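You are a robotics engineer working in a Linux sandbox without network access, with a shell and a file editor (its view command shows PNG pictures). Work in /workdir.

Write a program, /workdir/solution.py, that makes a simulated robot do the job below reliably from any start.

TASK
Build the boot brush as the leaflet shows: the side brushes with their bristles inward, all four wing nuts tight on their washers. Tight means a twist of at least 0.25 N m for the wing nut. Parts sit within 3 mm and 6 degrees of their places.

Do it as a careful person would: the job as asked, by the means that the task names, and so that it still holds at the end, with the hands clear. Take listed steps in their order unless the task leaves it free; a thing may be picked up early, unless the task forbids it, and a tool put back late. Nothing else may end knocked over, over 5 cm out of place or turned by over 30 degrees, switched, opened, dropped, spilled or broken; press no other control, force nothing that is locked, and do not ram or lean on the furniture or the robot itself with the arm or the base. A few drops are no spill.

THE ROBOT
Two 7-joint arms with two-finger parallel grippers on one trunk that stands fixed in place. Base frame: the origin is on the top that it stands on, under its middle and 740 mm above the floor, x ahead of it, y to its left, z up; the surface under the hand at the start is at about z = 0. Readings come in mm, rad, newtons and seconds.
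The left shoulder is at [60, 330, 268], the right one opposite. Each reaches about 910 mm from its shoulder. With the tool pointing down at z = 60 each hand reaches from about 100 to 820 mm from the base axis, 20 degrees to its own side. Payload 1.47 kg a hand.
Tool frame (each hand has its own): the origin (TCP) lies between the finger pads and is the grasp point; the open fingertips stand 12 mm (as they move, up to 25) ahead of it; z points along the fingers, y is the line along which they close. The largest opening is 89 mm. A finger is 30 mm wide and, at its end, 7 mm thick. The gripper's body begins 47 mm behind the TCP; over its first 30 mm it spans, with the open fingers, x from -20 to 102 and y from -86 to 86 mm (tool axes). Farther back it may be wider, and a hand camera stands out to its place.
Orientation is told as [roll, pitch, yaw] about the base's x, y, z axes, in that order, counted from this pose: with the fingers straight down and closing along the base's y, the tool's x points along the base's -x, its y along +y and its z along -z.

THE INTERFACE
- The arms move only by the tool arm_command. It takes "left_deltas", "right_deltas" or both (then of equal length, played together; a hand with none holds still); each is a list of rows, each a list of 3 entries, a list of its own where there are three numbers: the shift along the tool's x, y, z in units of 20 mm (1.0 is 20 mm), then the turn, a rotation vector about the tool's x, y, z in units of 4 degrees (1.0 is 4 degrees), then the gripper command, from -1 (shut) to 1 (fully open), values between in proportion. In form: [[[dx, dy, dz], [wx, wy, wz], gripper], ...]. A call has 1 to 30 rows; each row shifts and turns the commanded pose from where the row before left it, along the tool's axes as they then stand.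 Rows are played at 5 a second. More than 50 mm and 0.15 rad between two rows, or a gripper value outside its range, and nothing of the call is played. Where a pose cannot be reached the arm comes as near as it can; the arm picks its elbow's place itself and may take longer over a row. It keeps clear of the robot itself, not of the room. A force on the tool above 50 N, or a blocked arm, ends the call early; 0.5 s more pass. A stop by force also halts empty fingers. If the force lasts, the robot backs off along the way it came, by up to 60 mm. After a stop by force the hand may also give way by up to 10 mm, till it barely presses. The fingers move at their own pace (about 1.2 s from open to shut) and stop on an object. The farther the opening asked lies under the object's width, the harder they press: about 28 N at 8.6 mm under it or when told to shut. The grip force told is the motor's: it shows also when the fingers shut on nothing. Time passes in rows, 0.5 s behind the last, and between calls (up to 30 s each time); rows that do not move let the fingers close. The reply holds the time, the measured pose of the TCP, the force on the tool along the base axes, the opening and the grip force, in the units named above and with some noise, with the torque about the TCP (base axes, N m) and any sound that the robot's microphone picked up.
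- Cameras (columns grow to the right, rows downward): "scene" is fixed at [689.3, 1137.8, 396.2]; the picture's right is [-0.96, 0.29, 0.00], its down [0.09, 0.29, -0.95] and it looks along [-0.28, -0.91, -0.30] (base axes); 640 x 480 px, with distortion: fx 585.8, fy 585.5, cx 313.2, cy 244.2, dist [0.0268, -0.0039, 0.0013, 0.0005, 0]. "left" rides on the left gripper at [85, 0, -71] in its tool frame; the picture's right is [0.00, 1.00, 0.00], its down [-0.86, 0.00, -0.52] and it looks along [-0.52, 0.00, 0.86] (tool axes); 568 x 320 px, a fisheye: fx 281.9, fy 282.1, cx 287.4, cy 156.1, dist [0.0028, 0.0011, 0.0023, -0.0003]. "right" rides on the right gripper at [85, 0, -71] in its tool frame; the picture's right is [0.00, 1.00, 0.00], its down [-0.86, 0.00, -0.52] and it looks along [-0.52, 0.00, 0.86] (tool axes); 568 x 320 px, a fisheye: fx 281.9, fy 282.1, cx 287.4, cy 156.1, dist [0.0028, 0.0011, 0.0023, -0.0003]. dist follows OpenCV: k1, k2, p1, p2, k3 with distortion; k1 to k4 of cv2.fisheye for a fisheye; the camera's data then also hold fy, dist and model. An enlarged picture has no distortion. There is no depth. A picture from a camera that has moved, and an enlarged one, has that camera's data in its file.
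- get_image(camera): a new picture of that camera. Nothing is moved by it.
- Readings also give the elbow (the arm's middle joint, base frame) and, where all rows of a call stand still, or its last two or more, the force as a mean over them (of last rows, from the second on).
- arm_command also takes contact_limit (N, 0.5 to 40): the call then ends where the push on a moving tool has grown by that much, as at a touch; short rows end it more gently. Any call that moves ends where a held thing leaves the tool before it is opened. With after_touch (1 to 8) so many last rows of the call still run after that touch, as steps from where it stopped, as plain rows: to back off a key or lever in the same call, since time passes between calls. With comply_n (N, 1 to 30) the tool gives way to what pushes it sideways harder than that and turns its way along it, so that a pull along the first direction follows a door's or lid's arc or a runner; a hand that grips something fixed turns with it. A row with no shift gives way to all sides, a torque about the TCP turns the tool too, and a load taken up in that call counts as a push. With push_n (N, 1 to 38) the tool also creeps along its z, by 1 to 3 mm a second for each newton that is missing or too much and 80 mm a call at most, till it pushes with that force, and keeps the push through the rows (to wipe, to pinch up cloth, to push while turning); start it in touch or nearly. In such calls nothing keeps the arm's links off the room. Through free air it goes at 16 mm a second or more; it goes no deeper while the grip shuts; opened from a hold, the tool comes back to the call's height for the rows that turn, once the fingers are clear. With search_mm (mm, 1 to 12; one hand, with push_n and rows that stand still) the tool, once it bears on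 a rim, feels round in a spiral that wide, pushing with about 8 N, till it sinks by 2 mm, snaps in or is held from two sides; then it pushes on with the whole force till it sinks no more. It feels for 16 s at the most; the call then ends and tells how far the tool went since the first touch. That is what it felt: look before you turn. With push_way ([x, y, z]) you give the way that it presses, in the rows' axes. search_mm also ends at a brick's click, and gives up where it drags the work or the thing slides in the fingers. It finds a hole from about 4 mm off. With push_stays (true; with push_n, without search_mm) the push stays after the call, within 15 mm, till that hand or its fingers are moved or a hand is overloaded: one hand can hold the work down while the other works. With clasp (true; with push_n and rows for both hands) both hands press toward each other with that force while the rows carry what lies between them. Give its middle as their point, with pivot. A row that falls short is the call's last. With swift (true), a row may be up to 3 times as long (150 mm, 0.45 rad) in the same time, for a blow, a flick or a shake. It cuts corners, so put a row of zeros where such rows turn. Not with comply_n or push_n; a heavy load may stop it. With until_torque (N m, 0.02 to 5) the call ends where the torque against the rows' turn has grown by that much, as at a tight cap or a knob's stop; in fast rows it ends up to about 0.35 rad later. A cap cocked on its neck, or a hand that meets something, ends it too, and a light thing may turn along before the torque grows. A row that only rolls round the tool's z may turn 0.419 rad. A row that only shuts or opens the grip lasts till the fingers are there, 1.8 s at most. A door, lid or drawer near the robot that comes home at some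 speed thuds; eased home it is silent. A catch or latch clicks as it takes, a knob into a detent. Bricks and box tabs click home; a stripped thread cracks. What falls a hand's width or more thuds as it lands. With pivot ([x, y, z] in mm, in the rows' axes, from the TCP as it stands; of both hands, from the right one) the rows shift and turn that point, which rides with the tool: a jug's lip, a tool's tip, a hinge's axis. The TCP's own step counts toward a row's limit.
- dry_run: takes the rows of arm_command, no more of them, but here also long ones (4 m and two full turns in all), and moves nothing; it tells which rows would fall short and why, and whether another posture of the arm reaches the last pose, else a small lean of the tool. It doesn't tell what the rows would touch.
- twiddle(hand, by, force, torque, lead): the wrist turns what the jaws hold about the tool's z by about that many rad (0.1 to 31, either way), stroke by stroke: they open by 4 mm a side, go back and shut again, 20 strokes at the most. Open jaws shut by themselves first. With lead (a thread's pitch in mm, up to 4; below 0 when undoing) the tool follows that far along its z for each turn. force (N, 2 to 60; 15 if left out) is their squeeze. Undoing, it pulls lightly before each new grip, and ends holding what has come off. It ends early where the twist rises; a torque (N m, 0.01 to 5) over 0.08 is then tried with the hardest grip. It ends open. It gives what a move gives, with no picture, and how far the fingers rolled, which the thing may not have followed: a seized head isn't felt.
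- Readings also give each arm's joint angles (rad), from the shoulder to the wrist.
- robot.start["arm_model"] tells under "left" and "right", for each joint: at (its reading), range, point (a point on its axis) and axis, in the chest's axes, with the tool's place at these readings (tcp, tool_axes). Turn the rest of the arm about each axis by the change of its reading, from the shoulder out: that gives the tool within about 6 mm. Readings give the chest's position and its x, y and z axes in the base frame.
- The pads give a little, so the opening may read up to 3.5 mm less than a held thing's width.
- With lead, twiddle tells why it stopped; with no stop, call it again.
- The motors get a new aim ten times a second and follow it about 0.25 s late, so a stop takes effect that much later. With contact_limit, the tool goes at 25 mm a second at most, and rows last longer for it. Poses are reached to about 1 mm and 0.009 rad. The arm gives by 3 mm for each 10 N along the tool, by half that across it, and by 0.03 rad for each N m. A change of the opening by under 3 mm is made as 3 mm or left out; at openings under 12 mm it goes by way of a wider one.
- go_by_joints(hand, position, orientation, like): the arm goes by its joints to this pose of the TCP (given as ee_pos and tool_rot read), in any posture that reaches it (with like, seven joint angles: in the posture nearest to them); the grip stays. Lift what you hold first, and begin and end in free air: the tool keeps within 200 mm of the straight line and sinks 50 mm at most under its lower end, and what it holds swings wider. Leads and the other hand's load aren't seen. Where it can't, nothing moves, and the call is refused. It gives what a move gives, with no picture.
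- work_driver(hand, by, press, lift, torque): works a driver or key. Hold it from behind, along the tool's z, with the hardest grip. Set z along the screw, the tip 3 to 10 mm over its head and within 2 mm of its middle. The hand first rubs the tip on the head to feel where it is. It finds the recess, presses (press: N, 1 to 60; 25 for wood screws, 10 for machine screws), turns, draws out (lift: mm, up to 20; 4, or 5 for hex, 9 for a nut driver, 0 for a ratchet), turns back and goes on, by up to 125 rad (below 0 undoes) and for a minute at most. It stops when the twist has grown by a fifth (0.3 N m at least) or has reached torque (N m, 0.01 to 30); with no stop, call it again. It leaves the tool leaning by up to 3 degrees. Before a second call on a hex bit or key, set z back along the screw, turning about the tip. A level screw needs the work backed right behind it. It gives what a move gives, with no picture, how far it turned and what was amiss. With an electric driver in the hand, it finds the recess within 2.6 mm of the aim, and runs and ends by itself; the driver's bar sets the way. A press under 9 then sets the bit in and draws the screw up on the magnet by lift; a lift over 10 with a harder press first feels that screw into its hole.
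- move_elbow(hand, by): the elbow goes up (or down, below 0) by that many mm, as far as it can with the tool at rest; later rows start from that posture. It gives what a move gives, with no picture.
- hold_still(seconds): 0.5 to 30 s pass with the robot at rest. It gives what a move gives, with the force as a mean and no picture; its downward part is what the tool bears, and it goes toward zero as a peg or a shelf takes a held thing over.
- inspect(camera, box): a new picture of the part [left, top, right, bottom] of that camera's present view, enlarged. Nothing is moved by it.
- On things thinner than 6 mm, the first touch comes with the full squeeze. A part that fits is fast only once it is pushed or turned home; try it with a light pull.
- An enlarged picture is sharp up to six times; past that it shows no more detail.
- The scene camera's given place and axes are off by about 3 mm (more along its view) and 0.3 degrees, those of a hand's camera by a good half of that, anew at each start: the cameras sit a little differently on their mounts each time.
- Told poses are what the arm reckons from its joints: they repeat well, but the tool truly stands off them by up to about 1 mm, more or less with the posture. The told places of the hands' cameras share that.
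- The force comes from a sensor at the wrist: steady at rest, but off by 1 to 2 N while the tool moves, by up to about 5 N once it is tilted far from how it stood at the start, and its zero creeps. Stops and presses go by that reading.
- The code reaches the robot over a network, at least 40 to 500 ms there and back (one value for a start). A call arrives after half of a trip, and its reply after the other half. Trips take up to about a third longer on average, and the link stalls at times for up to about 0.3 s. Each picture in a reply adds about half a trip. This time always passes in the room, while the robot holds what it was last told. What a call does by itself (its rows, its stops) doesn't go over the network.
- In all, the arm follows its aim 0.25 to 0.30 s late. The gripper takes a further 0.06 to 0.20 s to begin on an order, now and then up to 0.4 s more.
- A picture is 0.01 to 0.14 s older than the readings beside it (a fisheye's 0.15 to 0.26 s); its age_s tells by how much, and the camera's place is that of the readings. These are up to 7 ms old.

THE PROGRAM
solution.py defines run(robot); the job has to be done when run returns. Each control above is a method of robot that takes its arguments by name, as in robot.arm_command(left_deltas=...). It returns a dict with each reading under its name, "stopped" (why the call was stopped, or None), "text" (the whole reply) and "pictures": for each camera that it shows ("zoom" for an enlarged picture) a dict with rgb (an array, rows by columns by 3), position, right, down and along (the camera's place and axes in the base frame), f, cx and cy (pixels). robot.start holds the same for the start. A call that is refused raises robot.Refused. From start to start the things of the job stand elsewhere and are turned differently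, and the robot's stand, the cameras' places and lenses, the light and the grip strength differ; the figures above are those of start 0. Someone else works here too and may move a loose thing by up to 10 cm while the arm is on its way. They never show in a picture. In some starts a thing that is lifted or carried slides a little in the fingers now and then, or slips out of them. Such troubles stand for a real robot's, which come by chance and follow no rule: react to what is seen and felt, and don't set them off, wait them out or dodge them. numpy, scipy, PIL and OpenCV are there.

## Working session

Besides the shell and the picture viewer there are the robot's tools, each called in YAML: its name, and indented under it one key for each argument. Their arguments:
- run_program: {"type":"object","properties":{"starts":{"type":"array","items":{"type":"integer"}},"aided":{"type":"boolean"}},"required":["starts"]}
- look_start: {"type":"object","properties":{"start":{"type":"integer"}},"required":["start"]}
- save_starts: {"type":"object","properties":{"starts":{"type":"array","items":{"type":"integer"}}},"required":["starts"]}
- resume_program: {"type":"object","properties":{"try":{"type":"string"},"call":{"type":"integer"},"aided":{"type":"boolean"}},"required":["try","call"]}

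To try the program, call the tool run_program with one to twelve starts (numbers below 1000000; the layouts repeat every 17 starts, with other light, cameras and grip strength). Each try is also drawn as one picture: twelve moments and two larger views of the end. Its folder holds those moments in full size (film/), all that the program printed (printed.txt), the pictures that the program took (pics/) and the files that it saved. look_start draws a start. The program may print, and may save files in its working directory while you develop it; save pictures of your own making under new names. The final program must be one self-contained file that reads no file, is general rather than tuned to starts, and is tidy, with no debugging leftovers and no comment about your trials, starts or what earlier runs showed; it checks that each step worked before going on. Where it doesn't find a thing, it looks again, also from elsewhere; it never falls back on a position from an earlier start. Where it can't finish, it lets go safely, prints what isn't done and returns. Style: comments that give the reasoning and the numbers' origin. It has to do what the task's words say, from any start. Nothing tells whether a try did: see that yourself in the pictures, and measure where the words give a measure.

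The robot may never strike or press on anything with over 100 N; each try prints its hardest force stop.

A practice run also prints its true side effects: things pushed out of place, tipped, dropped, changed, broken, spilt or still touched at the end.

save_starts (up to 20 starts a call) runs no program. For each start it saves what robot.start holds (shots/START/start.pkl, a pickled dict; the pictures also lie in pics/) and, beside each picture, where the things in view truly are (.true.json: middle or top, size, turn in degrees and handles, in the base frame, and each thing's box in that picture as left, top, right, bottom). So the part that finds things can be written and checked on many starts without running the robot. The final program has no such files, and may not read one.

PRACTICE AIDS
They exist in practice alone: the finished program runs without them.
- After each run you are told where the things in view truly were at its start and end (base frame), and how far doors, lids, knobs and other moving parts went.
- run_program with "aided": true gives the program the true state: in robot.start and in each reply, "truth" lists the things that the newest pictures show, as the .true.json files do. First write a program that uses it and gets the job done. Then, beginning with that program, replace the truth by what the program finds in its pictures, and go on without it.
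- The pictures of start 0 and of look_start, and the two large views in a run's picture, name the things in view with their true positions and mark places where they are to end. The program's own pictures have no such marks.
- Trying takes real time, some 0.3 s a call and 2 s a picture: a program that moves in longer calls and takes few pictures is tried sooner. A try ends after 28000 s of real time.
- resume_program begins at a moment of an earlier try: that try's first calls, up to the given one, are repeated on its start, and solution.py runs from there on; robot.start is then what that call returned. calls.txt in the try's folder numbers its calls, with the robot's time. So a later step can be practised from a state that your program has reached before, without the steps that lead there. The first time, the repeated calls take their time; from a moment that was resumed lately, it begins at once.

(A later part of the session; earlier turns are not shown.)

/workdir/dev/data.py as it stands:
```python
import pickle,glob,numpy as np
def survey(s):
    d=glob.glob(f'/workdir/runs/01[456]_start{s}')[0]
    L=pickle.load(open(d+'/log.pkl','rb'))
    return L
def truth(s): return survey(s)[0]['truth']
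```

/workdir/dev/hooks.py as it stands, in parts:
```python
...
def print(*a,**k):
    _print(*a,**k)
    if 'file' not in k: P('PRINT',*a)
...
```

```bash
cd /workdir; cat dev/src/p7_job.py
```

```text
# --------------------------------------------------------------------------
# The job
# --------------------------------------------------------------------------

PARKED = {"left": hand_pose((380, 560, 350), 215), "right": hand_pose((300, -300, 350), 190)}

# Where the cameras look down for the parts, in the base's frame: first around it, then farther out.
NEAR_STATIONS = ((260, 40), (260, -120), (0, 0), (-260, 40), (-260, -120))
FAR_STATIONS = ((420, -120), (420, 80), (200, 200), (0, -150), (0, 200), (-200, 200), (-420, 80), (-420, -120))


class Job:
    def __init__(self, robot):
        self.arms = [Arm(robot, "left"), Arm(robot, "right")]
        self.middle = np.mean([arm.tool[:3, 3] for arm in self.arms], axis=0) * (1, 1, 0)     # of the work, roughly
        self.bench = Bench()
        self.active = None
        self.held = None                                  # the part in the active hand, in the tool's frame
        self.taken_from = None                            # where that part stood
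        self.failed = []                                  # picks that did not end with the part in its place
        self.tight = 0                                    # wing nuts

    # -- looking around

    def use(self, arm):
        """One arm works at a time; the other waits high up and to its side."""
        for other in self.arms:
            if other is not arm and self.active in (other, None):
                other.go(PARKED[other.side])
        self.active = arm

    def look_at(self, arm, target, distance=450, wind=180, tilt=LOOK_DOWN):
        """A view of the target, from about the side asked; None if the arm gets to no such place."""
        target = np.array(target, float)
        for lean, swing in itertools.product((tilt, 15), (0, -30, 30, -60, 60, -100, 100)):
            goal = arm.viewpoint(target, distance, wind + swing, lean)
            if arm.suits(goal) and clearance(goal, FULL_OPENING, self.bench.room) > 20:
                self.use(arm)
                if arm.can_follow(arm.route(arm.aim, goal)):
                    arm.go(goal)
                    return arm.look()
        return None

    def locate_base(self):
        """Looks down on the middle of the work, then on places around it."""
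        bench = self.bench
        arm = self.active or self.arms[0]
        for dx, dy in ((0, 0), (-120, 0), (0, -120), (120, 0), (0, 120), (-200, -200), (200, 200), (200, -200), (-200, 200)):
            view = self.look_at(arm, self.middle + (dx, dy, 0), 480)
            # The base looks the same either way round: its frame stays as it was, at first with x to the left.
            base = view and find_base(view, bench.built, heading(bench.base.pose) if bench.base else 90)
            if base:
                bench.base, self.middle = base, base.pose[:3, 3]
                return view
            arm = self.arms[0]
        raise Setback("the base is nowhere to be seen")

    def calibrate(self, arm):
        """Finds how the camera sits on this hand, from five sides of the base."""
        centre = carry(self.bench.base.pose, (0, 0, PLATE_TOP))
        views = [self.look_at(arm, centre, *stand) for stand in
                 ((430, 180), (360, 95), (325, 40, 0), (360, 265), (325, 200 if arm.side == "left" else 320, 0))]
        views = [view for view in views if view]
        mount, base, share = calibrate(self.bench.base, views, [])
        if len(views) < 3 or share < 0.8:
            raise Setback(f"the {arm.side} camera's views of the base do not agree")
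        arm.mount, self.bench.base = mount, base
        return views

    def search(self, stations, arms, enough=lambda: False):
        """Looks down on each station with the arm on its side, until enough is known."""
        views = []
        for station in stations:
            target = carry(self.bench.base.pose, (*station, 0))
            arm = self.arms[station[0] < 0]
            view = self.look_at(arm, target) if arm in arms and not enough() else None
            if view:
                self.bench.note(view)
                views.append(view)
        return views

    def all_known(self, steps):
        return all(len(self.bench.lying(kind)) >= len(seats) for kind, seats in steps)

    def survey(self):
        for arm in self.arms:
            arm.rise(350)
        self.locate_base()
        views = []
        for arm in self.arms:
            views += self.calibrate(arm) + self.search(NEAR_STATIONS, [arm])
        views += self.search(FAR_STATIONS[::-1], self.arms, lambda: self.all_known(STEPS))
        self.bench.map_room(views)

    # -- one part

    def choose(self, kind, seats):
        """The best pair of a pick and a place that one arm can do with one grasp."""
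        ways = grasps(kind)
        starts, ends = list(picks(self.bench, self.arms, kind, ways)), list(places(self.bench, self.arms, kind, ways, seats))

        def best(stops):
            """For each arm, grasp and part or seat, the best turn of the hand."""
            return {(stop.arm, id(stop.grasp), id(stop.target)): stop for stop in sorted(stops, key=lambda stop: stop.worth)}.values()

        def rank(pair):
            """Short ways also keep each side's seats for the parts that only its arm reaches."""
            pick, place = pair
            return pick.worth + place.worth - pick.grasp.cost - apart(pick.tool, place.tool)[0] / 40 + (pick.arm is self.active)

        def doubt(pick):
            """A pick that has failed is next tried with another turn of the hand, or not at all."""
            gaps = [apart(pick.tool, other.tool) for other in self.failed if other.arm is pick.arm]
            return sum(2 + 4 * (angle < 40) for distance, angle in gaps if distance < 50)

        starts = [pick._replace(worth=pick.worth - doubt(pick)) for pick in starts]
        for _ in range(80):
            pairs = [(pick, place) for pick, place in itertools.product(best(starts), best(ends))
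                     if pick.arm is place.arm and pick.grasp is place.grasp]
            if not pairs:
                break
            pick, place = max(pairs, key=rank)
            arm = pick.arm
            self.use(arm)
            if not arm.can_follow(arm.route(arm.aim, raised(pick.tool, LOOK_ABOVE)) + [pick.tool]):
                starts = [stop for stop in starts if stop is not pick]
            elif not arm.can_follow(arm.route(arm.aim, place.tool)):
                ends = [stop for stop in ends if stop is not place]
            else:
                return pick, place
        raise Setback(f"no {kind.name} is in sight and in reach")

    def take(self, pick):
        """Looks at the part from close by, grips it and lifts it."""
        arm, grasp, kind = pick.arm, pick.grasp, pick.target.kind
        arm.go(raised(pick.tool, LOOK_ABOVE))
        view = arm.look()
        self.bench.note(view)
        known = min(self.bench.lying(kind), key=lambda thing: np.linalg.norm(thing.middle - pick.target.middle), default=None)
        if not known or np.linalg.norm(known.middle - pick.target.middle) > 15:
            raise Setback(f"the {kind.name} is no longer where it was")
        turn = heading(pick.target.pose) + pick.turn - heading(known.pose)
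        if kind.symmetry:
            turn -= wrapped(turn, kind.symmetry)
        part = known.pose @ upright(0, 0, 0, turn)
        tool = part @ grasp.tool
        if not arm.suits(tool) or clearance(tool, grasp.width + PICK_ROOM, self.bench.obstacles(known.middle, but=known)) < 0:
            raise Setback(f"there is no room for the fingers at the {kind.name}")

        arm.asked = grasp.width + PICK_ROOM
        arm.settle(raised(tool, LOOK_ABOVE - 25))
        if arm.sink(LOOK_ABOVE - 25, 4):
            if arm.tool[2, 3] > tool[2, 3] + 1.5:
                raise Setback(f"the fingers met something on the way down to the {kind.name}")
            arm.shift(raised(arm.aim, 1))                 # they touched the table
        arm.grip(0)
        if abs(arm.opening - grasp.width) > 3.5:
            raise Setback(f"the fingers did not close on the {kind.name}")
        # Closing has centred and squared the part.  It still stands on the table, which gives its height.
        in_hand = inverse(grasp.tool)
        in_hand[[0, 2], 3] = (inverse(arm.tool) @ part)[[0, 2], 3]
        self.held = self.in_hand(Thing(kind, in_hand), arm.look(), standing=True)
        self.taken_from = self.held.on(arm.tool).pose
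        self.bench.loose.remove(known)
        arm.shift(raised(arm.aim, 60), 15)

    @staticmethod
    def in_hand(held, view, standing=False):
        """How the view shows a part in the hand that was last known to lie there as held.

        A picture tells its height to 2 mm only, so the known height is kept unless the part has slid.
        """
        kind, before = held.kind, held.on(view.hand.pose)
        turn = 0.7 if kind.symmetry else 0
        if kind.radius < 50:                              # seen aslant: sliding would show as a shift along x
            part, share = fit(before, view, [], (2, 0.7, 0, 0, 0, turn), 4)
            if not standing and (share < 0.85 or apart(before.pose, part.pose)[0] > 1):
                part, share = fit(before, view, [], (3, 0.7, 3, 0, 4, turn), 10)
        else:
            part, share = fit(before, view, [], (3, 0.7, 2, 0.7, 2, turn), 8)
            if abs(part.pose[2, 3] - before.pose[2, 3] - 1) < 2:          # blur makes it seem 1 mm nearer
                part.pose[2, 3] = before.pose[2, 3]
        if share < 0.7:
            raise Setback(f"the {kind.name} is not seen in the hand as it was taken")
        return part.on(inverse(view.hand.pose))

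    def check_grip(self, grasp):
        if abs(self.active.opening - grasp.width) > 3.5:
            kind, self.held = self.held.kind, None
            raise Setback(f"the {kind.name} has slipped out of the fingers")

    def sight(self, place):
        """From one picture: how the part lies in the hand, and where its seat is."""
        arm, bench, kind = place.arm, self.bench, self.held.kind
        view = arm.look()
        self.held = self.in_hand(self.held, view)
        part = self.held.on(arm.tool)
        base, share = fit(bench.base, view, [part], (1, 1, 0, 0, 0, 0.3), 4, bench.built)
        seat = base.pose @ place.target
        if share > 0.6 and kind.radius < 50:
            stud, found = fit(Thing(STUD, at_height(seat, 0)), view, [part, *bench.assembly()[1:]], (1.5, 1.5, 0, 0, 0, 0), 4)
            seat, share = at_height(stud.pose, seat[2, 3]), found
        if share < 0.75:
            raise Setback("the base is not where it was")
        return seat @ upright(0, 0, 0, place.turn)

    def insert(self, place):
        """Lowers the held part over its pins or studs until it rests."""
        arm, kind = place.arm, self.held.kind
        entry = PIN_TOP if kind in (SOLE, SCRAPER) else STUD_TOP
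        rest = THREAD_AT if kind is NUT else release_height(kind, place.grasp, place.target)

        def height():
            return self.held.on(arm.tool).pose[2, 3]

        def holding_at(seat, z):
            return at_height(seat, z) @ inverse(self.held.pose)

        self.check_grip(place.grasp)
        arm.go(holding_at(self.bench.base.pose @ place.target @ upright(0, 0, 0, place.turn), entry + HOVER))
        for miss in ((0, 0), (0, 0), (2.5, 0), (-2.5, 0), (0, 2), (0, -2)):
            self.check_grip(place.grasp)
            seat = self.sight(place)
            arm.shift(holding_at(seat @ upright(*miss), entry + 12))
            arm.settle(holding_at(seat @ upright(*miss), entry + 3))
            arm.hold(arm.aim)
            unloaded = arm.force, arm.torque
            if arm.ease(height() - entry + 4, unloaded):
                for _ in range(5):
                    if not arm.sink(height() - rest - 2, 8) or not arm.ease(min(3, height() - rest - 2), unloaded):
                        break
                arm.sink(min(height() - rest, 4) + (0 if kind is SPACER else 2.5), 3, 0.8)
                if height() < rest + 2.5:
                    return
            elif abs(height() - entry) < 6:               # it stood on top, which tells its true height in the hand
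                self.held.pose = inverse(arm.tool) @ at_height(self.held.on(arm.tool).pose, entry)
            arm.shift(raised(arm.aim, entry + HOVER - height()), 10)
        raise Setback(f"the {kind.name} does not go onto its seat")

    def let_go(self, opening):
        arm = self.active
        arm.grip(opening)
        self.held = None
        arm.shift(raised(arm.aim, 70), 15)
        arm.grip(FULL_OPENING)

    def seen_at(self, part):
        """Looks for the part near its pose in the base's frame; returns it as seen, or None."""
        arm, bench = self.active, self.bench
        others = [other for other in bench.built if other is not part]
        for wind in (None, 180, 90, 270):                 # first from where the hand is
            view = self.look_at(arm, part.on(bench.base.pose).middle, 260, wind, 0) if wind else arm.look()
            if view:
                base = fit(bench.base, view, [part.on(bench.base.pose)], (1, 1, 0, 0, 0, 0.3), 4, others)[0]
                seen = on_seat(part.on(base.pose), view, [other.on(base.pose) for other in others])
                if seen:
                    return seen.on(inverse(base.pose))
        return None

    def take_on_stud(self, nut):
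        """Brings the open fingers round a nut that is on its stud."""
        arm, where = self.active, nut.on(self.bench.base.pose).pose
        tools = [hand_pose(where[:3, 3] + (0, 0, HUB_HOLD), heading(where) + turn) for turn in (0, 180)]
        tool = min(tools, key=lambda tool: abs(arm.wind(tool) - 235))
        arm.asked = WINGS_CLEAR
        arm.go(raised(tool, 50))
        arm.settle(raised(tool, 30))
        if arm.sink(30, 4) and arm.tool[2, 3] > tool[2, 3] + 2:
            raise Setback("the fingers met something on the way down to the wing nut")

    def screw_down(self, nut, in_hand):
        """Tightens a nut that is on its stud, and sees that it has come down to its washer."""
        for _ in range(4):
            tight = False
            try:
                if in_hand:
                    Screwing(self.active).run()
                    tight = True
            except Setback as setback:
                print(f"Trying again: {setback}.")
            self.let_go(WINGS_CLEAR)
            seen = self.seen_at(nut)
            if not seen:
                self.bench.built.remove(nut)
                raise Setback("the wing nut is not on its stud")
            if tight and seen.pose[2, 3] < NUT_AT + 3:
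                self.tight += 1
                return
            self.take_on_stud(seen)
            in_hand = True
        raise Setback("a wing nut cannot be tightened")

    def fit_one(self, kind, seats):
        """Puts one part on one of the seats."""
        pick, place = self.choose(kind, seats)
        self.failed.append(pick)                          # until it has worked
        self.take(pick)
        self.insert(place)
        self.failed.pop()
        part = Thing(kind, place.target)
        if kind is NUT:
            self.held = None
            self.bench.built.append(part)
            self.screw_down(part, in_hand=abs(tilt_of(pick.tool)) < 5)
        else:
            self.let_go(pick.grasp.width + RELEASE_ROOM)
            if not self.seen_at(part):
                raise Setback(f"the {kind.name} is not in its place")
            self.bench.built.append(part)

    # -- the whole job

    def free_hand(self):
        """Sets what the hand holds back where it stood, and lifts the open hand."""
        arm = self.active
        if self.held:
            arm.go(raised(self.taken_from, 60) @ inverse(self.held.pose))
            arm.sink(55, 4)
            arm.sink(8, 3, 1)
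            self.bench.loose.append(Thing(self.held.kind, self.taken_from))
        self.let_go(max(arm.asked, arm.opening + RELEASE_ROOM))

    def free_seats(self, kind, seats):
        return [seat for seat in seats if not any(part.kind is kind and part.pose is seat for part in self.bench.built)]

    def do_step(self, kind, seats):
        """One step of the leaflet.  After a setback the hand is freed and the table looked at anew."""
        setbacks, troubled = 0, False
        while troubled or self.free_seats(kind, seats):
            try:
                if troubled:
                    self.free_hand()
                    self.bench.note(self.locate_base())
                    troubled = False
                    continue
                free = self.free_seats(kind, seats)
                self.search(NEAR_STATIONS + FAR_STATIONS, self.arms, lambda: self.all_known([(kind, free)]))
                self.fit_one(kind, free)
            except Setback as setback:
                setbacks, troubled = setbacks + 1, True
                if setbacks > 8:
                    raise
                print(f"Trying again: {setback}.")

    def build(self):
        self.survey()
        for kind, seats in STEPS:
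            self.do_step(kind, seats)

    def withdraw(self):
        """Leaves both hands empty and clear of the work."""
        if self.active and (self.held or self.active.aim[2, 3] < 200):
            self.free_hand()
        self.use(None)

    def left_to_do(self):
        missing = [f"{len(self.free_seats(kind, seats))} x {kind.name} to fit" for kind, seats in STEPS if self.free_seats(kind, seats)]
        return missing + ([f"{len(STUDS) - self.tight} x wing nut to tighten"] if self.tight < len(STUDS) else [])


def run(robot):
    job = Job(robot)
    for stage in (job.build, job.withdraw):
        try:
            stage()
        except (Setback, robot.Refused) as trouble:
            print(f"Stopped: {trouble}.")
    undone = job.left_to_do()
    print("Not done: " + ", ".join(undone) + "." if undone else "The boot brush is built and its wing nuts are tight.")
```

```bash
cd /workdir; cat dev/src/p3_finding.py; cat dev/dv.py; cat dev/hooks.py; cat dev/mk.sh; cat dev/x_undo.py
```

```text
# --------------------------------------------------------------------------
# Finding things
# --------------------------------------------------------------------------

SHOWS = {"grey": ("grey",), "steel": ("grey",), "wood": ("wood", "bristle"), "bristle": ("wood", "bristle"),
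         "green": ("green",), "brass": ("brass",)}


def grown(mask, pixels):
    return cv2.dilate(mask.astype(np.uint8), cv2.getStructuringElement(cv2.MORPH_ELLIPSE, (2 * pixels + 1,) * 2)) > 0


def in_sight(thing, view, others):
    """The share of the thing's corners that the view could show."""
    corners = carry(thing.pose, thing.kind.solids[0].corners)
    return float((view.inside(view.project(corners)) & ~view.hidden(corners, others, 0)).mean())


def look_alike(thing, view, others):
    """How much of the thing's silhouette has its colours, and how much table lies around it."""
    known = grown(view.covered([view.hand, *others]), 1)
    whole = view.covered([thing])
    colours = {name for solid in thing.kind.solids for name in SHOWS[solid.colour]}
    own = sum(view.classes[name] for name in colours)[whole & ~known]
    around = view.classes["table"][grown(whole, 7) & ~grown(whole, 3) & ~known]
    return (float(own.mean()) if own.size else 0.0), (float(around.mean()) if around.size else 1.0)


def on_table(guess, view, others, reach):
    """Fits a thing that stands on the table near the guess; None if the view does not bear it out."""
    slack = reach / 2
    turn = np.degrees(slack / guess.kind.radius) if guess.kind.symmetry else 0
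    thing, share = fit(guess, view, others, (slack, slack, 0, 0, 0, turn), reach)
    own, around = look_alike(thing, view, others)
    thing.score = share * own * around
    enough = in_sight(thing, view, []) > (0.55 if thing.kind.radius > 50 else 0.9)
    return thing if enough and share > 0.85 and own > 0.45 and own + around > 1.4 else None


def on_seat(part, view, others):
    """Fits a part that should be at its place on the base; None if the view does not bear it out.

    A nut may be turned any way, and be anywhere on its thread.
    """
    if part.kind is NUT:
        starts = [part.pose @ upright(0, 0, z, yaw) for z in (0, 6) for yaw in range(0, 180, 20)]
        spread, above = (0.7, 0.7, 2, 0, 0, 6), 11
    else:
        starts, spread, above = [part.pose], (1, 1, 1.5, 0.5, 0.5, 0.5), 4.5
    fits = [fit(Thing(part.kind, start), view, others, spread, 4) for start in starts]
    seen, share = max(fits, key=lambda found: found[1] * look_alike(found[0], view, [])[0])
    shift = seen.pose[:3, 3] - part.pose[:3, 3]
    placed = np.linalg.norm(shift[:2]) < 3 and -3.5 < shift[2] < above
    return seen if placed and share > 0.75 and look_alike(seen, view, [])[0] > 0.4 else None


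def blobs(view, mask, z, least):
    """The patches of a mask, laid on the plane at height z: middle, yaw of the long side, length, width."""
    count, labels = cv2.connectedComponents(mask.astype(np.uint8))
    for label in np.flatnonzero(np.bincount(labels.ravel())[1:] > 20) + 1:
        points = view.onto(np.argwhere(labels == label)[:, ::-1], z)[:, :2]
        middle, (a, b), angle = cv2.minAreaRect(points.astype(np.float32))
        if max(a, b) >= least:
            yield np.array(middle), angle + (0 if a > b else 90), max(a, b), min(a, b)


def guesses(view, kind, free):
    """Rough poses for things of this kind, from the patches of its colour among the free pixels."""
    def patches(name, z, least, closing=0, opening=1):
        mask = (view.classes[name] > 0.4) & free
        mask = ~grown(~grown(mask, closing), closing + opening)
        return blobs(view, grown(mask, opening), z, least)

    if kind is SOLE:
        return [upright(*at, 0, yaw) for at, yaw, length, _ in patches("bristle", 32, 60, 4, 3) if length < 125]
    if kind is SIDE:
        return [upright(*at, 0, yaw + flip) @ upright(0, -27) for at, yaw, _, _ in patches("bristle", 28, 115, 4, 3)
                for flip in (0, 180)]
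    if kind is SCRAPER:                                  # its blade's top may widen the patch to either side
        return [upright(*at, 0, yaw) @ upright(0, side * max(width - 26, 0) / 2)
                for at, yaw, length, width in patches("grey", 5, 100, 2, 2) if length < 175 and width < 75 for side in (-1, 1)]
    if kind is NUT:
        return [upright(*at, 0, yaw + turn) for at, yaw, length, _ in patches("brass", 11, 20, 1, 0) if length < 55
                for turn in (0, -25, 25)]
    if kind is SPACER:                                   # a long patch may be two of them
        return [upright(*at, 0, yaw) @ upright(share * length, 0) for at, yaw, length, _ in patches("green", 18, 15)
                for share in ((0, -0.25, 0.25) if length > 45 else (0,))]
    return [upright(*at) for at, _, length, width in patches("grey", 5, 18, 1, 1) if length < 45 and width > 16]


def stands_free(thing, others):
    """Whether the thing has its place to itself, give or take a touch."""
    skin = carry(thing.pose, thing.kind.skin[::3])
    return all((other.gap(skin) < 1).mean() < 0.15 for other in others)


def find(view, kinds, known):
    """The things of these kinds that stand on the table in the view and are not yet known."""
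    found = []
    for kind in kinds:
        others = [*known, *found]
        free = ~grown(view.covered([view.hand, *others]), 2)
        reach = {SIDE: 16, SOLE: 14, SCRAPER: 12}.get(kind, 6)
        fits = [on_table(Thing(kind, guess), view, others, reach) for guess in guesses(view, kind, free)]
        for thing in sorted(filter(None, fits), key=lambda thing: -thing.score):
            if stands_free(thing, [*known, *found]):
                found.append(thing)
    return found


def find_base(view, built, facing):
    """The base with the built parts on it, turned by less than a quarter turn from facing; None if not in view.

    It is first sought as the place where the table shows all round its silhouette and nowhere inside.
    """
    bare = view.classes["table"][::4, ::4] * ~view.covered([view.hand])[::4, ::4]
    middle = view.onto(view.size / 2, PLATE_TOP)[0]
    matches = []
    for yaw in facing + np.arange(-90, 90, 4):
        where = upright(*middle[:2], 0, yaw)
        inside = view.covered([Thing(BASE, where), *(part.on(where) for part in built)])[::4, ::4]
        around = grown(inside, 3) & ~inside
        match = cv2.filter2D(bare.astype(float), -1, around / around.sum() - inside / inside.sum(), borderType=cv2.BORDER_CONSTANT)
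        row, column = np.unravel_index(match.argmax(), match.shape)
        matches.append((match.max(), *view.onto((4 * column, 4 * row), PLATE_TOP)[0, :2], yaw))
    match, x, y, yaw = max(matches)
    base, share = fit(Thing(BASE, upright(x, y, 0, yaw)), view, [], (8, 8, 0, 0, 0, 3), 16, built)
    return base if match > 0.45 and share > 0.75 and in_sight(base, view, []) > 0.55 else None


PARTS = (SIDE, SOLE, SCRAPER, SPACER, NUT, WASHER)       # large ones first, as their pieces may look like small ones
LEAN = 0.45             # the leaflet leans back by 0.6 mm per mm of height; somewhat less is counted on


class Bench:
    """What is known of the table: the base, the parts on it, the loose parts and what stands around."""

    def __init__(self):
        self.base = None
        self.built = []                                   # things with poses in the base's frame
        self.loose = []
        self.room = np.zeros((0, 3))                      # points on the leaflet and whatever else is large

    def assembly(self):
        return [self.base, *(part.on(self.base.pose) for part in self.built)]

    def things(self, but=None):
        return self.assembly() + [thing for thing in self.loose if thing is not but]

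    def lying(self, kind):
        return [thing for thing in self.loose if thing.kind is kind]

    def still_there(self, thing, view):
        return look_alike(thing, view, self.things(but=thing))[0] > 0.35

    def note(self, view):
        """Takes in a picture.  What it shows well is found anew, as it may have been moved."""
        sight = {thing: in_sight(thing, view, self.assembly()) for thing in self.loose}
        doubted = [thing for thing in self.loose
                   if sight[thing] > 0.9 or (sight[thing] > 0.45 and not self.still_there(thing, view))]
        self.loose = [thing for thing in self.loose if thing not in doubted]
        self.loose += find(view, PARTS, self.things())
        self.loose += [thing for thing in doubted if stands_free(thing, self.things()) and self.still_there(thing, view)]

    def map_room(self, views):
        """Puts a leaning wall round every large area where the views show neither table nor parts."""
        steps = np.arange(-700.0, 700.0, 5.0)
        cells = np.dstack([*np.meshgrid(steps, steps), np.zeros((len(steps),) * 2)]) + self.base.pose[:3, 3]
        seen, bare = np.zeros((2, *cells.shape[:2]), bool)
        for view in views:
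            pixels = view.project(cells)
            known = grown(view.covered([view.hand, *self.things()]), 4)
            shown = view.inside(pixels) & (sample(np.uint8(known), pixels) == 0)
            seen |= shown
            bare |= shown & (sample(view.classes["table"], pixels) > 0.5)
        taken = grown(~grown(bare | ~seen, 3), 3)
        foot = cells[taken & grown(~taken, 1)]
        away = foot - self.base.pose[:3, 3]
        slope = away * LEAN / np.linalg.norm(away, axis=1, keepdims=True) + (0, 0, 1)
        self.room = np.vstack([foot + z * slope for z in range(0, 340, 8)])      # the leaflet is 330 high

    def obstacles(self, near, but=None):
        """Points on everything that the hand could touch when it works near a place."""
        points = np.vstack([self.room, *(carry(thing.pose, thing.kind.skin) for thing in self.things(but))])
        return points[np.linalg.norm(points[:, :2] - near[:2], axis=1) < 200]


def clearance(tool, opening, obstacles):
    """How far the hand stays from the points.  What lies below the fingertips does not count."""
    hand = Thing(hand_shape(round(opening)), tool)
    above = obstacles[obstacles[:, 2] > carry(tool, hand.kind.corners)[:, 2].min() - 1]
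    return hand.gap(above).min() if len(above) else np.inf


import sys,glob; sys.path.insert(0,'/workdir/dev')
exec(''.join(open(f).read() for f in sorted(glob.glob('/workdir/dev/src/p*.py'))))
from data import *
from mont import mont
np.set_printoptions(precision=2,suppress=True,linewidth=170)
def mkview(p,table,mount=np.zeros(6)):
    h=p['hand']; st=p['state']; T=np.eye(4); T[:3,:3]=Rotation.from_euler('xyz',st[h+'_tool_rot']).as_matrix()@np.diag([-1,1,-1]); T[:3,3]=st[h+'_ee_pos']
    v=View(p,Thing(hand_shape(max(0,round(st[h+'_opening']))),T),table,mount); v.rgb=p['rgb']; return v
KN={'boot brush base':BASE,'sole brush':SOLE,'mud scraper':SCRAPER,'side brush':SIDE,'green spacer':SPACER,'thick washer':WASHER,'wing nut':NUT}
def true_things(T):
    out=[]
    for t in T:
        k=KN[t['name']]; P=upright(*t['centre'][:2],t['foot_top_z'][0],t['yaw']+(90 if k in(SOLE,SCRAPER) else 0))
        if k is SIDE: P=P@upright(0,-14.5)
        out.append(Thing(k,P))
    return out
def draw(v,things,others=(),scale=1,hand=False):
    im=cv2.resize(v.rgb,None,fx=scale,fy=scale,interpolation=cv2.INTER_CUBIC).copy()
    for t in things:
        P,_,c=model_edges(t,v,[o for o in others if o is not t])
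        for q in v.project(carry(t.pose,P)): cv2.circle(im,tuple(((q+.5)*scale-.5).round().astype(int)),0 if scale<2 else 1,(255,0,255),-1)
    if hand:
        m=cv2.resize(v.covered([v.hand]).astype(np.uint8),None,fx=scale,fy=scale); cv2.drawContours(im,cv2.findContours(m,cv2.RETR_LIST,cv2.CHAIN_APPROX_NONE)[0],-1,(0,255,0),1)
    return im
KINDS={k.name:k for k in(BASE,*PARTS)}
def lv(e,mount=None):
    if 'png' in e['picture']: e['picture']['rgb']=cv2.imdecode(e['picture']['png'],1)
    v=View(e['picture'],Thing(hand_shape(int(round(e['opening']))),e['tool']),e['table'],e['mount'] if mount is None else mount); v.rgb=e['picture']['rgb']; v.tag=e['tag']
    v.things=[Thing(KINDS[n],p) for n,p in e.get('things',[])]; v.held=e.get('held') and Thing(KINDS[e['held'][0]],e['tool']@e['held'][1]); return v
def loadlog(r): return pickle.load(open(f'/workdir/runs/{r}/log.pkl','rb'))


# ---- dev hooks
import pickle as _pk, traceback as _tb, time as _time, sys as _sys
np.set_printoptions(precision=2,suppress=True,linewidth=190)
LOG=[]; TAG=['']; _F=open('trace.txt','w'); _N=[0]; _T=[0.]; _TRUTH=[None]; _JOB=[None]
def P(*a): print(f'[{_N[0]} {_T[0]:.0f}s]',*a,file=_F,flush=True)
_print=print
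def print(*a,**k):
    _print(*a,**k)
    if 'file' not in k: P('PRINT',*a)
class _Rob:
    def __init__(s,r): s._r=r; s.start=r.start; s.Refused=r.Refused
    def __getattr__(s,n):
        f=getattr(s._r,n)
        def g(**k):
            r=f(**k); _N[0]+=1; _T[0]=r.get('time_s',_T[0])
            if 'truth' in r: _TRUTH[0]=r['truth']
            extra=[l for l in r['text'].split('\n') if l and not l.startswith(('left_','right_','left joints','right joints','chest','time_s','stopped in'))]
            if n=='arm_command' and (r['stopped'] or extra): P('   stop:',(r['stopped'] or '')[:70],extra)
            if n=='dry_run' and 'fall short' in r['text']: P('   dry:',r['text'][:150])
            return r
        return g
_View_init=View.__init__
def _vi(self,picture,hand,table,mount):
    _View_init(self,picture,hand,table,mount); self.n=len(LOG); j=_JOB[0]
    d={k:picture[k] for k in('f','cx','cy')}; d['png']=cv2.imencode('.png',picture['rgb'])[1]
    LOG.append(dict(picture=d,tool=hand.pose,opening=hand.kind.solids[3].corners[:,1].max()*-2,table=table,mount=np.array(mount),tag=_sys._getframe(2).f_code.co_name,call=_N[0],
        things=[(t.kind.name,t.pose) for t in j.bench.things()] if j and j.bench.base else [],held=(j.held.kind.name,j.held.pose.copy()) if j and j.held else None,truth=_TRUTH[0]))
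View.__init__=_vi
def dump(): _pk.dump(LOG,open('log.pkl','wb'))
def _d(a,b): m=inverse(a)@b; return f'{m[:3,3]} {rotation_of(m)}'
_fit=fit
def fit(thing,view,others,spread,reach,riders=()):
    r=_fit(thing,view,others,spread,reach,riders); c=_sys._getframe(1).f_code.co_name
    if c not in('on_table','<listcomp>'): P(f'  fit {c} #{view.n}',thing.kind.name,_d(thing.pose,r[0].pose),f'{r[1]:.2f}',np.round(look_alike(r[0],view,others),2))
    return r
def _wrap(cls,name,after=None,before=None):
    f=getattr(cls,name)
    def g(s,*a,**k):
        if before: before(s,*a,**k)
        r=f(s,*a,**k)
        if after: after(s,r,*a,**k)
        return r
    setattr(cls,name,g)
def _st(a): return f'at {a.tool[:3,3]} e {_d(a.aim,a.tool)} F {a.force} T {a.torque} op {a.opening}'
_wrap(Job,'__init__',lambda s,r,*a:_JOB.__setitem__(0,s))
_wrap(Job,'calibrate',lambda s,r,arm:P('mount',arm.side,arm.mount,len(r),'base',s.bench.base.pose[:2,3],round(heading(s.bench.base.pose),1)))
_wrap(Job,'survey',lambda s,r:P('survey',[(t.kind.name[:3],*t.pose[:2,3].round().astype(int).tolist(),round(t.score,2)) for t in s.bench.loose]))
_wrap(Job,'choose',lambda s,r,k,se:P('=====',k.name,r[0].arm.side,'pick',r[0].tool[:3,3].round(),f'wind {r[0].arm.wind(r[0].tool):.0f} tilt {tilt_of(r[0].tool):.0f} worth {r[0].worth-5*r[0].target.score:.1f} g',r[0].grasp.tool[:3,3],'seat',r[1].target[:2,3],f'wind {r[1].arm.wind(r[1].tool):.0f} worth {r[1].worth:.1f}'))
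_wrap(Arm,'sink',lambda s,r,*a:P('  sink',np.round(a,1),r,_st(s)))
_wrap(Arm,'hold',lambda s,r,g:P('    hold',_st(s)))
_wrap(Arm,'ease',lambda s,r,d,u:P('  ease',round(d,1),r),lambda s,d,u:P('  ease from'))
_wrap(Screwing,'regrip',lambda s,r:P('  regrip',_st(s.arm)))
_wrap(Job,'seen_at',lambda s,r,p:P('  seen_at',p.kind.name,r and _d(p.pose,r.pose)))
_wrap(Job,'locate_base',lambda s,r:P('  base',s.bench.base.pose[:2,3],round(heading(s.bench.base.pose),1)))
_wrap(Arm,'settle',lambda s,r,g:P('  settled',_d(g,s.tool)))
_wrap(Job,'take',lambda s,r,p:P('  taken',s.held.pose[:3,3],_st(p.arm)))
_wrap(Screwing,'turn',lambda s,r,a,*b,**k:a>0 and P('  turn',round(a),round(s.arm.wind(s.arm.tool)),_st(s.arm)))
_run=run
def run(robot):
    t=_time.time()
    try: _run(_Rob(robot))
    except Exception: _print(_tb.format_exc()); P(_tb.format_exc())
    finally: P('END',_time.time()-t,_time.process_time()); dump()
#!/bin/bash
cd /workdir; cat dev/src/p*.py dev/hooks.py $1 > solution.py; python3 -m pyflakes solution.py 2>/dev/null; python3 -m py_compile solution.py
_build=Job.build
def _b(s):
    _build(s); dump()
    s.use(s.arms[0]); a=s.active; out=[]
    for nut in [p for p in s.bench.built if p.kind is NUT][:2]:
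        a.go(hand_pose(nut.on(s.bench.base.pose).middle+(0,0,90),a.bearing(nut.on(s.bench.base.pose).middle)+200))
        seen=s.seen_at(nut); s.take_on_stud(seen); w=Screwing(a); w.close(); T=[]
        for _ in range(15): w.turn(-3,3); T.append(round(float(a.torque[2]),2))
        P('UNDO',T); out.append(min(T)); s.let_go(WINGS_CLEAR)
    _print('undo torque',out)
Job.build=_b
```

```bash
cd /workdir; cat dev/src/p2_vision.py; ls dev runs shots
```

```text
# --------------------------------------------------------------------------
# Pictures
# --------------------------------------------------------------------------

def log_colour(rgb):
    """Per pixel: redness, blueness (both against green) and lightness, as logarithms.

    A colour cast or another exposure only adds a constant to these.
    """
    log = np.log(rgb.astype(np.float32) + 8)             # the 8 calms the grain in dark pixels
    return np.dstack([log[..., 0] - log[..., 1], log[..., 2] - log[..., 1], log[..., 1]])


def table_colour(rgb):
    """The table's colour in a picture from high up, where it is the bluest large area."""
    colour = log_colour(cv2.GaussianBlur(rgb, (0, 0), 1)).reshape(-1, 3)
    colour = colour[colour[:, 2] > np.percentile(colour[:, 2], 30)]
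    blue = colour[:, 1] - colour[:, 0]
    return np.median(colour[blue > np.percentile(blue, 70)], axis=0)


def ramp(value, zero, one):
    return np.clip((value - zero) / (one - zero), 0, 1)


class View:
    """An enlarged (so undistorted) picture with the camera's pose and the hand in front of it."""

    def __init__(self, picture, hand, table, mount):
        self.f, self.centre = picture["f"], np.array([picture["cx"], picture["cy"]])
        self.told = hand.pose @ CAMERA
        self.camera = nudged(self.told, mount)
        self.hand = hand
        self.colour = log_colour(cv2.GaussianBlur(picture["rgb"].astype(np.float32), (0, 0), 0.7)) - np.float32(table)
        self.size = np.array(self.colour.shape[1::-1])
        self.classes = self.classify()

    def classify(self):
        """How much each pixel looks like each material, from 0 to 1.

        Against the table, (redness, blueness) is about (0.15, -0.11) for anything grey,
        (0.4, -0.55) for wood, (0.35, -1.1) for brass, (0.75, -0.6) for the dark bristles
        and (-0.5, -0.65) for the spacers.  Each ramp lies between two of these.
        """
        red, blue, light = np.moveaxis(self.colour, 2, 0)
        warm = red - blue
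        green = ramp(-red - blue, 0.3, 0.8) * ramp(red, 0.05, -0.15)
        table = ramp(warm, 0.17, 0.05) * ramp(red + blue, -0.4, -0.2) * ramp(light, -1.7, -1.3)
        usual, bright = np.percentile(light[table > 0.5], (50, 85)) if (table > 0.5).mean() > 0.1 else (0.0, 0.3)
        shiny = ramp(light - bright, 0.1, 0.25)           # steel may mirror the table's blue, but is lighter
        light, table = light - usual, table * (1 - shiny)
        brown = ramp(warm, 0.4, 0.8) * ramp(red, 0.05, 0.2)
        bristle = brown * ramp(red + 0.25 * blue, 0.35, 0.48) * ramp(light, -0.6, -1.0)
        grey = np.maximum(ramp(warm, 0.06, 0.18), shiny) * ramp(warm, 0.62, 0.42) * (1 - green) * ramp(light, -1.6, -1.2)
        return {"table": table, "green": green, "bristle": bristle, "grey": grey,
                "wood": brown * (1 - bristle) * ramp(light, -1.9, -1.4),
                "brass": brown * (1 - bristle) * ramp(light, -2.1, -1.6) * (0.6 + 0.4 * ramp(blue, -0.6, -0.95))}

    def pixels(self, seen):
        """The pixels of points given in the camera's frame."""
        return self.centre + self.f * seen[..., :2] / np.maximum(seen[..., 2:], 1.0)

    def project(self, points):
        return self.pixels(carry(inverse(self.camera), points))

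    def onto(self, pixels, z):
        """The points at height z that these pixels show."""
        flat = (np.atleast_2d(pixels) - self.centre) / self.f
        rays = np.c_[flat, np.ones(len(flat))] @ self.camera[:3, :3].T
        return self.camera[:3, 3] + rays * (z - self.camera[2, 3]) / rays[:, 2:]

    def inside(self, pixels, border=3):
        return ((pixels >= border) & (pixels < self.size - border)).all(-1)

    def hidden(self, points, things, swell):
        """Which points lie behind the hand or behind one of the things, taken a little larger."""
        hidden = np.zeros(len(points), bool)
        for thing in [self.hand, *things]:
            back = inverse(thing.pose)
            eye, local = carry(back, self.camera[:3, 3]), carry(back, points)
            for solid in thing.kind.solids:
                if solid.gap(eye[None])[0] > swell:       # not the camera's own housing
                    hidden |= solid.crossing(eye, local, swell) < 1
        return hidden

    def covered(self, things, colours=None):
        """The mask of the things' silhouettes (of their solids with these colours only, if given)."""
        mask = np.zeros(self.size[::-1], np.uint8)
        for thing in things:
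            to_camera = inverse(self.camera) @ thing.pose
            for solid in thing.kind.solids:
                seen = carry(to_camera, solid.corners)
                seen = seen[seen[:, 2] > 15]
                if len(seen) > 2 and (colours is None or solid.colour in colours):
                    cv2.fillConvexPoly(mask, cv2.convexHull(self.pixels(seen).round().astype(np.int32)), 1)
        return mask > 0


def sample(image, pixels):
    at = pixels.astype(np.float32)
    return cv2.remap(image, at[..., 0], at[..., 1], cv2.INTER_LINEAR, borderMode=cv2.BORDER_REPLICATE)


# --------------------------------------------------------------------------
# Fitting a model to the edges in pictures
# --------------------------------------------------------------------------

def model_edges(thing, view, others):
    """Points on the thing's edges that the view should show.

    Returns the points and the edges' directions in the thing's frame, and the colour class inside each.
    """
    kind = thing.kind
    eye = carry(inverse(thing.pose), view.camera[:3, 3])
    spacing = 3 * np.linalg.norm(eye) / view.f
    loops = [(solid.outline(eye), solid) for solid in kind.solids if solid.colour != "bristle"]
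    found = []
    for corners, owner in loops + [(rim, None) for rim in kind.rims]:
        points, ways = along_loop(corners, spacing)
        keep = np.ones(len(points), bool)
        for solid in kind.solids:
            if owner is None:                             # a rim lies on the surface of its solid
                keep &= solid.crossing(eye, points, 1.0 if solid.colour == "bristle" else -1.2) > 1
            elif solid is not owner:                      # no edge shows between like colours
                entry = solid.crossing(eye, points, 0.3)
                keep &= entry > (1e9 if solid.colour == owner.colour else 1)
        found.append((points[keep], ways[keep], np.full(keep.sum(), owner.colour if owner else "rim", object)))
    points, ways, colours = (np.concatenate(column) for column in zip(*found))
    world = carry(thing.pose, points)
    keep = view.inside(view.project(world)) & ~view.hidden(world, others, 0.8)
    return points[keep], ways[keep], colours[keep]


def edge_strength(view, pixels, normals, colours, offsets):
    """How much the picture looks like the wanted edge (0 to 1) at these offsets along each normal.

    Coloured parts must end there in their own colour, which shadows cannot fake.  Steel
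    mirrors its surroundings, so for it, and for the rims of holes, any step counts.
    """
    half = np.maximum(np.diff(offsets[:, :2]), 1.0)[..., None] * normals[:, None]
    at = pixels[:, None] + offsets[..., None] * normals[:, None]
    aside = normals[:, None, ::-1] * (1, -1)

    def step(image, rows):
        return sum(sample(image, (at - half + side * aside)[rows]) - sample(image, (at + half + side * aside)[rows])
                   for side in (-1, 0, 1)) / 3

    contrast = np.linalg.norm(step(view.colour, slice(None)) * (1.5, 1.5, 1), axis=2)
    strength = contrast / (contrast + 0.12)
    for colour in set(colours) & set(view.classes):
        rows = colours == colour
        strength[rows] = np.sqrt(strength[rows] * np.clip(step(view.classes[colour], rows), 0, 1))
    return strength


def solve_edges(gather, spread, reach):
    """Finds the parameters with which most model edges lie on picture edges.

    gather(x) lists, per view, the view, the visible model edges and a function that gives the
    pose of the model in the camera for any parameters.  spread is how far each parameter is
    expected from 0; reach (mm) how far from the model the first round looks for edges.
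    Returns the parameters and the share of the model's edges that was found.
    """
    random = np.random.default_rng(0)
    spread = np.asarray(spread, float)
    x, share, taps = np.zeros(len(spread)), 0.0, 41
    reaches = [reach * 0.6 ** k for k in range(12) if reach * 0.6 ** k > 1.5] + [1.5] * 3
    for reach in reaches:
        rates, strengths, steps = [], [], []
        for view, (points, ways, colours), placed in gather(x):
            if not len(points):
                continue
            seen = carry(placed(x), points)
            pixels = view.pixels(seen)
            runs = view.pixels(carry(placed(x), points + 0.1 * ways)) - pixels
            normals = runs[:, ::-1] * (1, -1) / (np.linalg.norm(runs, axis=1)[:, None] + 1e-9)
            step = np.maximum(reach * view.f / seen[:, 2], 4.0) * 2 / (taps - 1)     # pixels per tap
            moves = [view.pixels(carry(placed(x + 0.01 * change), points)) - pixels for change in np.diag(spread)]
            rates.append(np.einsum("kij,ij->ik", moves, normals) * 100 / step[:, None])
            strengths.append(edge_strength(view, pixels, normals, colours, step[:, None] * (np.arange(taps) - taps // 2)))
            steps.append(step)
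        if sum(map(len, steps)) < 12:
            return x, 0.0
        rate, strength, step = np.vstack(rates), np.vstack(strengths), np.concatenate(steps)
        rows, tap = np.arange(len(step)), np.arange(taps) - taps // 2
        move = np.zeros(len(x))                           # in units of the spread
        if reach > 1.5:
            # Try many poses at once, so that a strong wrong edge nearby does not capture the fit.
            width = np.minimum(1, 0.35 * (taps // 2) / (np.sqrt((rate ** 2).mean(0)) + 1e-9))
            soft = ndimage.gaussian_filter1d(strength, 1.0, axis=1, mode="constant")
            for shrink in (1, 0.4, 0.15):
                trials = np.vstack([move, move + random.normal(size=(600, len(x))) * width * shrink])
                index = np.clip((trials @ rate.T).round().astype(int) + taps // 2, 0, taps - 1)
                score = soft[rows, index].mean(1) - 0.002 * ((trials + x / spread) ** 2).sum(1)
                move = trials[np.argmax(score)]
        else:
            # Least squares on the nearest edge of each point; points without one lose their weight.
            peaks = strength ** 4
            blur = np.maximum(1.5 / step, 3.0)
            for _ in range(4):
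                weight = peaks * np.exp(-0.5 * ((tap - (rate @ move)[:, None]) / blur[:, None]) ** 2)
                target = (weight * tap).sum(1) / (weight.sum(1) + 1e-9)
                best = weight.max(1)
                trust = best / (best + 0.02) / (1 + ((target - rate @ move) / blur * 2) ** 2) / blur ** 2
                move = np.linalg.solve(rate.T * trust @ rate + np.eye(len(x)), rate.T @ (trust * target) - x / spread)
            share = float((best > 0.015).mean())
        x = x + move * spread
    return x, share


def fit(thing, view, others, spread, reach, riders=()):
    """The thing as the view shows it, and the share of its edges found.

    spread: how far it may be off along and about its own x, y, z.
    riders: things that move with it, with poses in its frame.
    """
    members = [Thing(thing.kind, np.eye(4)), *riders]

    def gather(x):
        group = [member.on(nudged(thing.pose, x)) for member in members]
        return [(view, model_edges(moved, view, [*others, *(other for other in group if other is not moved)]),
                 lambda y, member=member: inverse(view.camera) @ nudged(thing.pose, y) @ member.pose)
                for member, moved in zip(members, group)]

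    x, share = solve_edges(gather, np.maximum(spread, 1e-3), reach)
    return Thing(thing.kind, nudged(thing.pose, x)), share


def calibrate(base, views, others):
    """Finds how the camera truly sits on the hand, from views of the base from several sides.

    The mount is off by a few mm and a few tenths of a degree; the base lies flat on the table.
    """
    def base_at(x):
        return base.pose @ upright(x[6], x[7], 0, x[8])

    def gather(x):
        for view in views:
            view.camera = nudged(view.told, x[:6])
        return [(view, model_edges(Thing(BASE, base_at(x)), view, others),
                 lambda y, view=view: inverse(nudged(view.told, y[:6])) @ base_at(y)) for view in views]

    x, share = solve_edges(gather, [2.5, 2.5, 4, 0.3, 0.3, 0.3, 3, 3, 0.7], 8)
    gather(x)
    return x[:6], Thing(BASE, base_at(x)), share


dev:
cal.pkl
data.py
dv.py
geo.py
hooks.py
lib0.py
lib1.py
mk.sh
mont.py
show.py
src
tsurvey.py
x_undo.py

runs:
002_start0
003_start0
004_start0
005_start0
006_start0
007_start0
008_start0
009_start0
010_start0
011_start0
012_start0
013_start0
014_start0
014_start1
015_start2
015_start3
015_start4
015_start5
015_start6
015_start7
015_start8
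015_start9
016_start10
016_start11
016_start12
016_start13
016_start14
016_start15
016_start16
017_start17
018_start17
019_start18
019_start19
020_start18
020_start19
021_start19
022_start19
023_start20
023_start21
023_start22
023_start23
023_start24
023_start25
023_start26
023_start27

shots:
0
1
10
11
12
13
14
15
16
2
3
4
5
6
7
8
9
```

```bash
cd /workdir; cat dev/data.py; cat dev/tsurvey.py; python3 - <<'E'
import pickle,numpy as np
for s in range(17):
    d=pickle.load(open(f'shots/{s}/start.pkl','rb'))
    print(s,d['chest position'],d['left_ee_pos'],d['right_ee_pos'],np.round(d['pictures']['scene']['position']))
print(d['arm_model'])
print(d['text'])
E
```

```text
import pickle,glob,numpy as np
def survey(s):
    d=glob.glob(f'/workdir/runs/01[456]_start{s}')[0]
    L=pickle.load(open(d+'/log.pkl','rb'))
    return L
def truth(s): return survey(s)[0]['truth']
exec(open('/workdir/dev/dv.py').read())
from collections import Counter
C=pickle.load(open('dev/cal.pkl','rb'))
for s in eval(sys.argv[1]):
    L=survey(s); T=true_things(truth(s)); B=Bench(); VV=[]
    for h,idx in(('left',(6,4,2)),('right',(16,14,12))):
        tab,mount,bp=C[s][h]; B.base=Thing(BASE,bp)
        for i in idx: v=mkview(L[i],tab,mount); v.i=i; VV.append(v); B.note(v)
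    n=Counter(t.kind.name for t in B.loose)
    bad=[(f.kind.name,f.pose[:2,3].round(),round(f.score,2)) for f in B.loose if f.kind is not NUT and min(np.linalg.norm(t.pose[:2,3]-f.pose[:2,3]) for t in T if t.kind is f.kind)>4]
    print(s,[n[k.name] for k in PARTS],bad,[round(min([t.score for t in B.loose if t.kind is k]+[1]),2) for k in PARTS])
    for t in T[1:]:
        if not any(f.kind is t.kind and np.linalg.norm(t.pose[:2,3]-f.pose[:2,3])<4 for f in B.loose):
            print('   missing',t.kind.name,t.pose[:2,3],[(v.i,round(in_sight(t,v,[]),2),np.round(look_alike(t,v,B.things()),2),round(fit(t,v,B.things(),(2,2,0,0,0,2),4)[1],2)) for v in VV if in_sight(t,v,[])>.5])
0 [0.1, -0.1, 268.1] [411.5, 491.4, 298.8] [457.5, 68.6, 254.2] [ 689. 1138.  396.]
1 [0.0, -0.0, 267.9] [343.0, 511.4, 354.3] [389.4, 38.3, 283.4] [ 683. 1116.  477.]
2 [-0.0, -0.0, 268.0] [419.8, 474.7, 266.9] [387.1, 58.6, 311.5] [ 825. 1472.  511.]
3 [0.2, -0.1, 267.9] [342.0, 490.9, 340.7] [455.7, 82.3, 304.2] [ 842. 1010.  550.]
4 [-0.1, -0.1, 268.0] [428.5, 476.7, 306.1] [462.1, 29.8, 324.4] [ 408. 1207.  492.]
5 [0.0, 0.1, 267.9] [384.4, 447.9, 317.9] [387.8, 54.1, 316.3] [ 603. 1473.  650.]
6 [0.1, 0.1, 267.9] [425.7, 453.1, 299.3] [459.4, 53.3, 264.2] [ 682. 1161.  521.]
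7 [0.1, -0.1, 267.8] [359.2, 530.7, 354.0] [461.9, 28.3, 260.1] [ 399. 1142.  550.]
8 [0.2, 0.1, 268.0] [393.0, 488.8, 272.7] [461.0, 43.8, 251.2] [ 773. 1041.  537.]
9 [-0.0, -0.0, 268.0] [324.7, 471.7, 306.3] [462.1, 4.6, 335.7] [-545.  -73.  389.]
10 [-0.0, 0.0, 268.0] [374.9, 519.9, 313.0] [386.9, 61.8, 324.5] [ 847. 1146.  352.]
11 [0.2, 0.1, 267.9] [357.0, 520.4, 353.7] [461.6, 26.9, 337.1] [ 717. 1067.  549.]
12 [-0.1, 0.1, 268.1] [337.5, 413.5, 349.7] [388.1, 51.5, 309.5] [ 616. 1152.  342.]
13 [0.1, 0.1, 267.8] [422.5, 511.6, 283.4] [462.1, 21.0, 289.2] [ 687. 1146.  340.]
14 [0.1, -0.1, 267.9] [337.4, 438.9, 354.2] [459.4, 56.4, 263.1] [ 794. 1089.  410.]
15 [-0.0, 0.1, 268.2] [396.4, 498.3, 352.9] [460.9, 43.3, 342.9] [ 754. 1397.  675.]
16 [0.3, 0.0, 267.9] [388.7, 491.1, 335.4] [461.8, 25.9, 244.4] [ 402. 1189.  353.]
{'left': {'at': [-0.9231, -0.41644, 0.37228, 2.10749, 0.15184, 1.42646, 2.54015], 'range': [[-3.05433, 3.05433], [-2.02458, 2.05949], [-3.05433, 3.05433], [-0.05236, 3.15905], [-3.05433, 3.05433], [-1.65806, 3.10669], [-3.05433, 3.05433]], 'point': [[60.0, 330.0, 0.0], [60.0, 330.0, 0.0], [-11.5, 235.5, 268.0], [30.7, 259.6, 287.8], [325.7, 448.3, 314.3], [325.7, 448.3, 314.3], [388.5, 491.1, 217.3]], 'axis': [[0.0, 0.0, -1.0], [-0.7975, 0.6033, 0.0], [0.244, 0.3226, -0.9145], [-0.5423, 0.8272, 0.1471], [-0.8157, -0.5603, 0.1439], [-0.5665, 0.8241, -0.0025], [-0.0015, 0.0021, 1.0]], 'slides': [False, False, False, False, False, False, False], 'tcp': [388.7, 490.8, 67.5], 'tool_axes': [[-1.0, -0.0009, -0.0015], [-0.0009, 1.0, -0.0021], [0.0015, -0.0021, -1.0]]}, 'right': {'at': [0.55781, 0.21799, 0.18605, 1.72631, -0.04294, 1.20183, -2.38709], 'range': [[-3.05433, 3.05433], [-2.02458, 2.05949], [-3.05433, 3.05433], [-0.05236, 3.15905], [-3.05433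, 3.05433], [-1.65806, 3.10669], [-3.05433, 3.05433]], 'point': [[60.0, -330.0, 0.0], [60.0, -330.0, 0.0], [113.8, -296.5, 286.1], [151.4, -261.6, 274.9], [406.6, -26.0, 223.5], [406.6, -26.0, 223.5], [461.9, 26.1, 126.5]], 'axis': [[0.0, 0.0, 1.0], [-0.5293, 0.8485, 0.0], [0.1835, 0.1144, 0.9763], [-0.6733, 0.7382, 0.04], [0.6792, 0.639, -0.3611], [-0.6853, 0.7283, -0.0001], [-0.0003, -0.0003, -1.0]], 'slides': [False, False, False, False, False, False, False], 'tcp': [461.9, 26.0, -23.3], 'tool_axes': [[-1.0, -0.0005, 0.0003], [-0.0005, 1.0, -0.0003], [-0.0003, -0.0003, -1.0]]}}
time_s: 0.0
left_ee_pos: [388.7, 491.1, 335.4]
left_tool_rot: [-0.002, -0.002, 0.0]
left_wrist_force: [0.0, 0.0, 0.0]
left_torque: [0.0, 0.0, 0.0]
left_opening: 88.7
left_gripper_force: 0.1
left_joint angles: [-0.923, -0.417, 0.372, 2.108, 0.152, 1.426, 2.539]
left_elbow: [30.9, 260.1, 556.1]
right_ee_pos: [461.8, 25.9, 244.4]
right_tool_rot: [0.0, 0.0, 0.0]
right_wrist_force: [0.0, 0.0, 0.0]
right_torque: [0.0, 0.0, 0.0]
right_opening: 88.7
right_gripper_force: 0.1
right_joint angles: [0.559, 0.218, 0.187, 1.726, -0.044, 1.203, -2.388]
right_elbow: [151.2, -262.1, 543.1]
chest position: [0.3, 0.0, 267.9]
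chest axes: [[1.0, 0.0, 0.0], [0.0, 1.0, 0.0], [0.0, 0.0, 1.0]]
```

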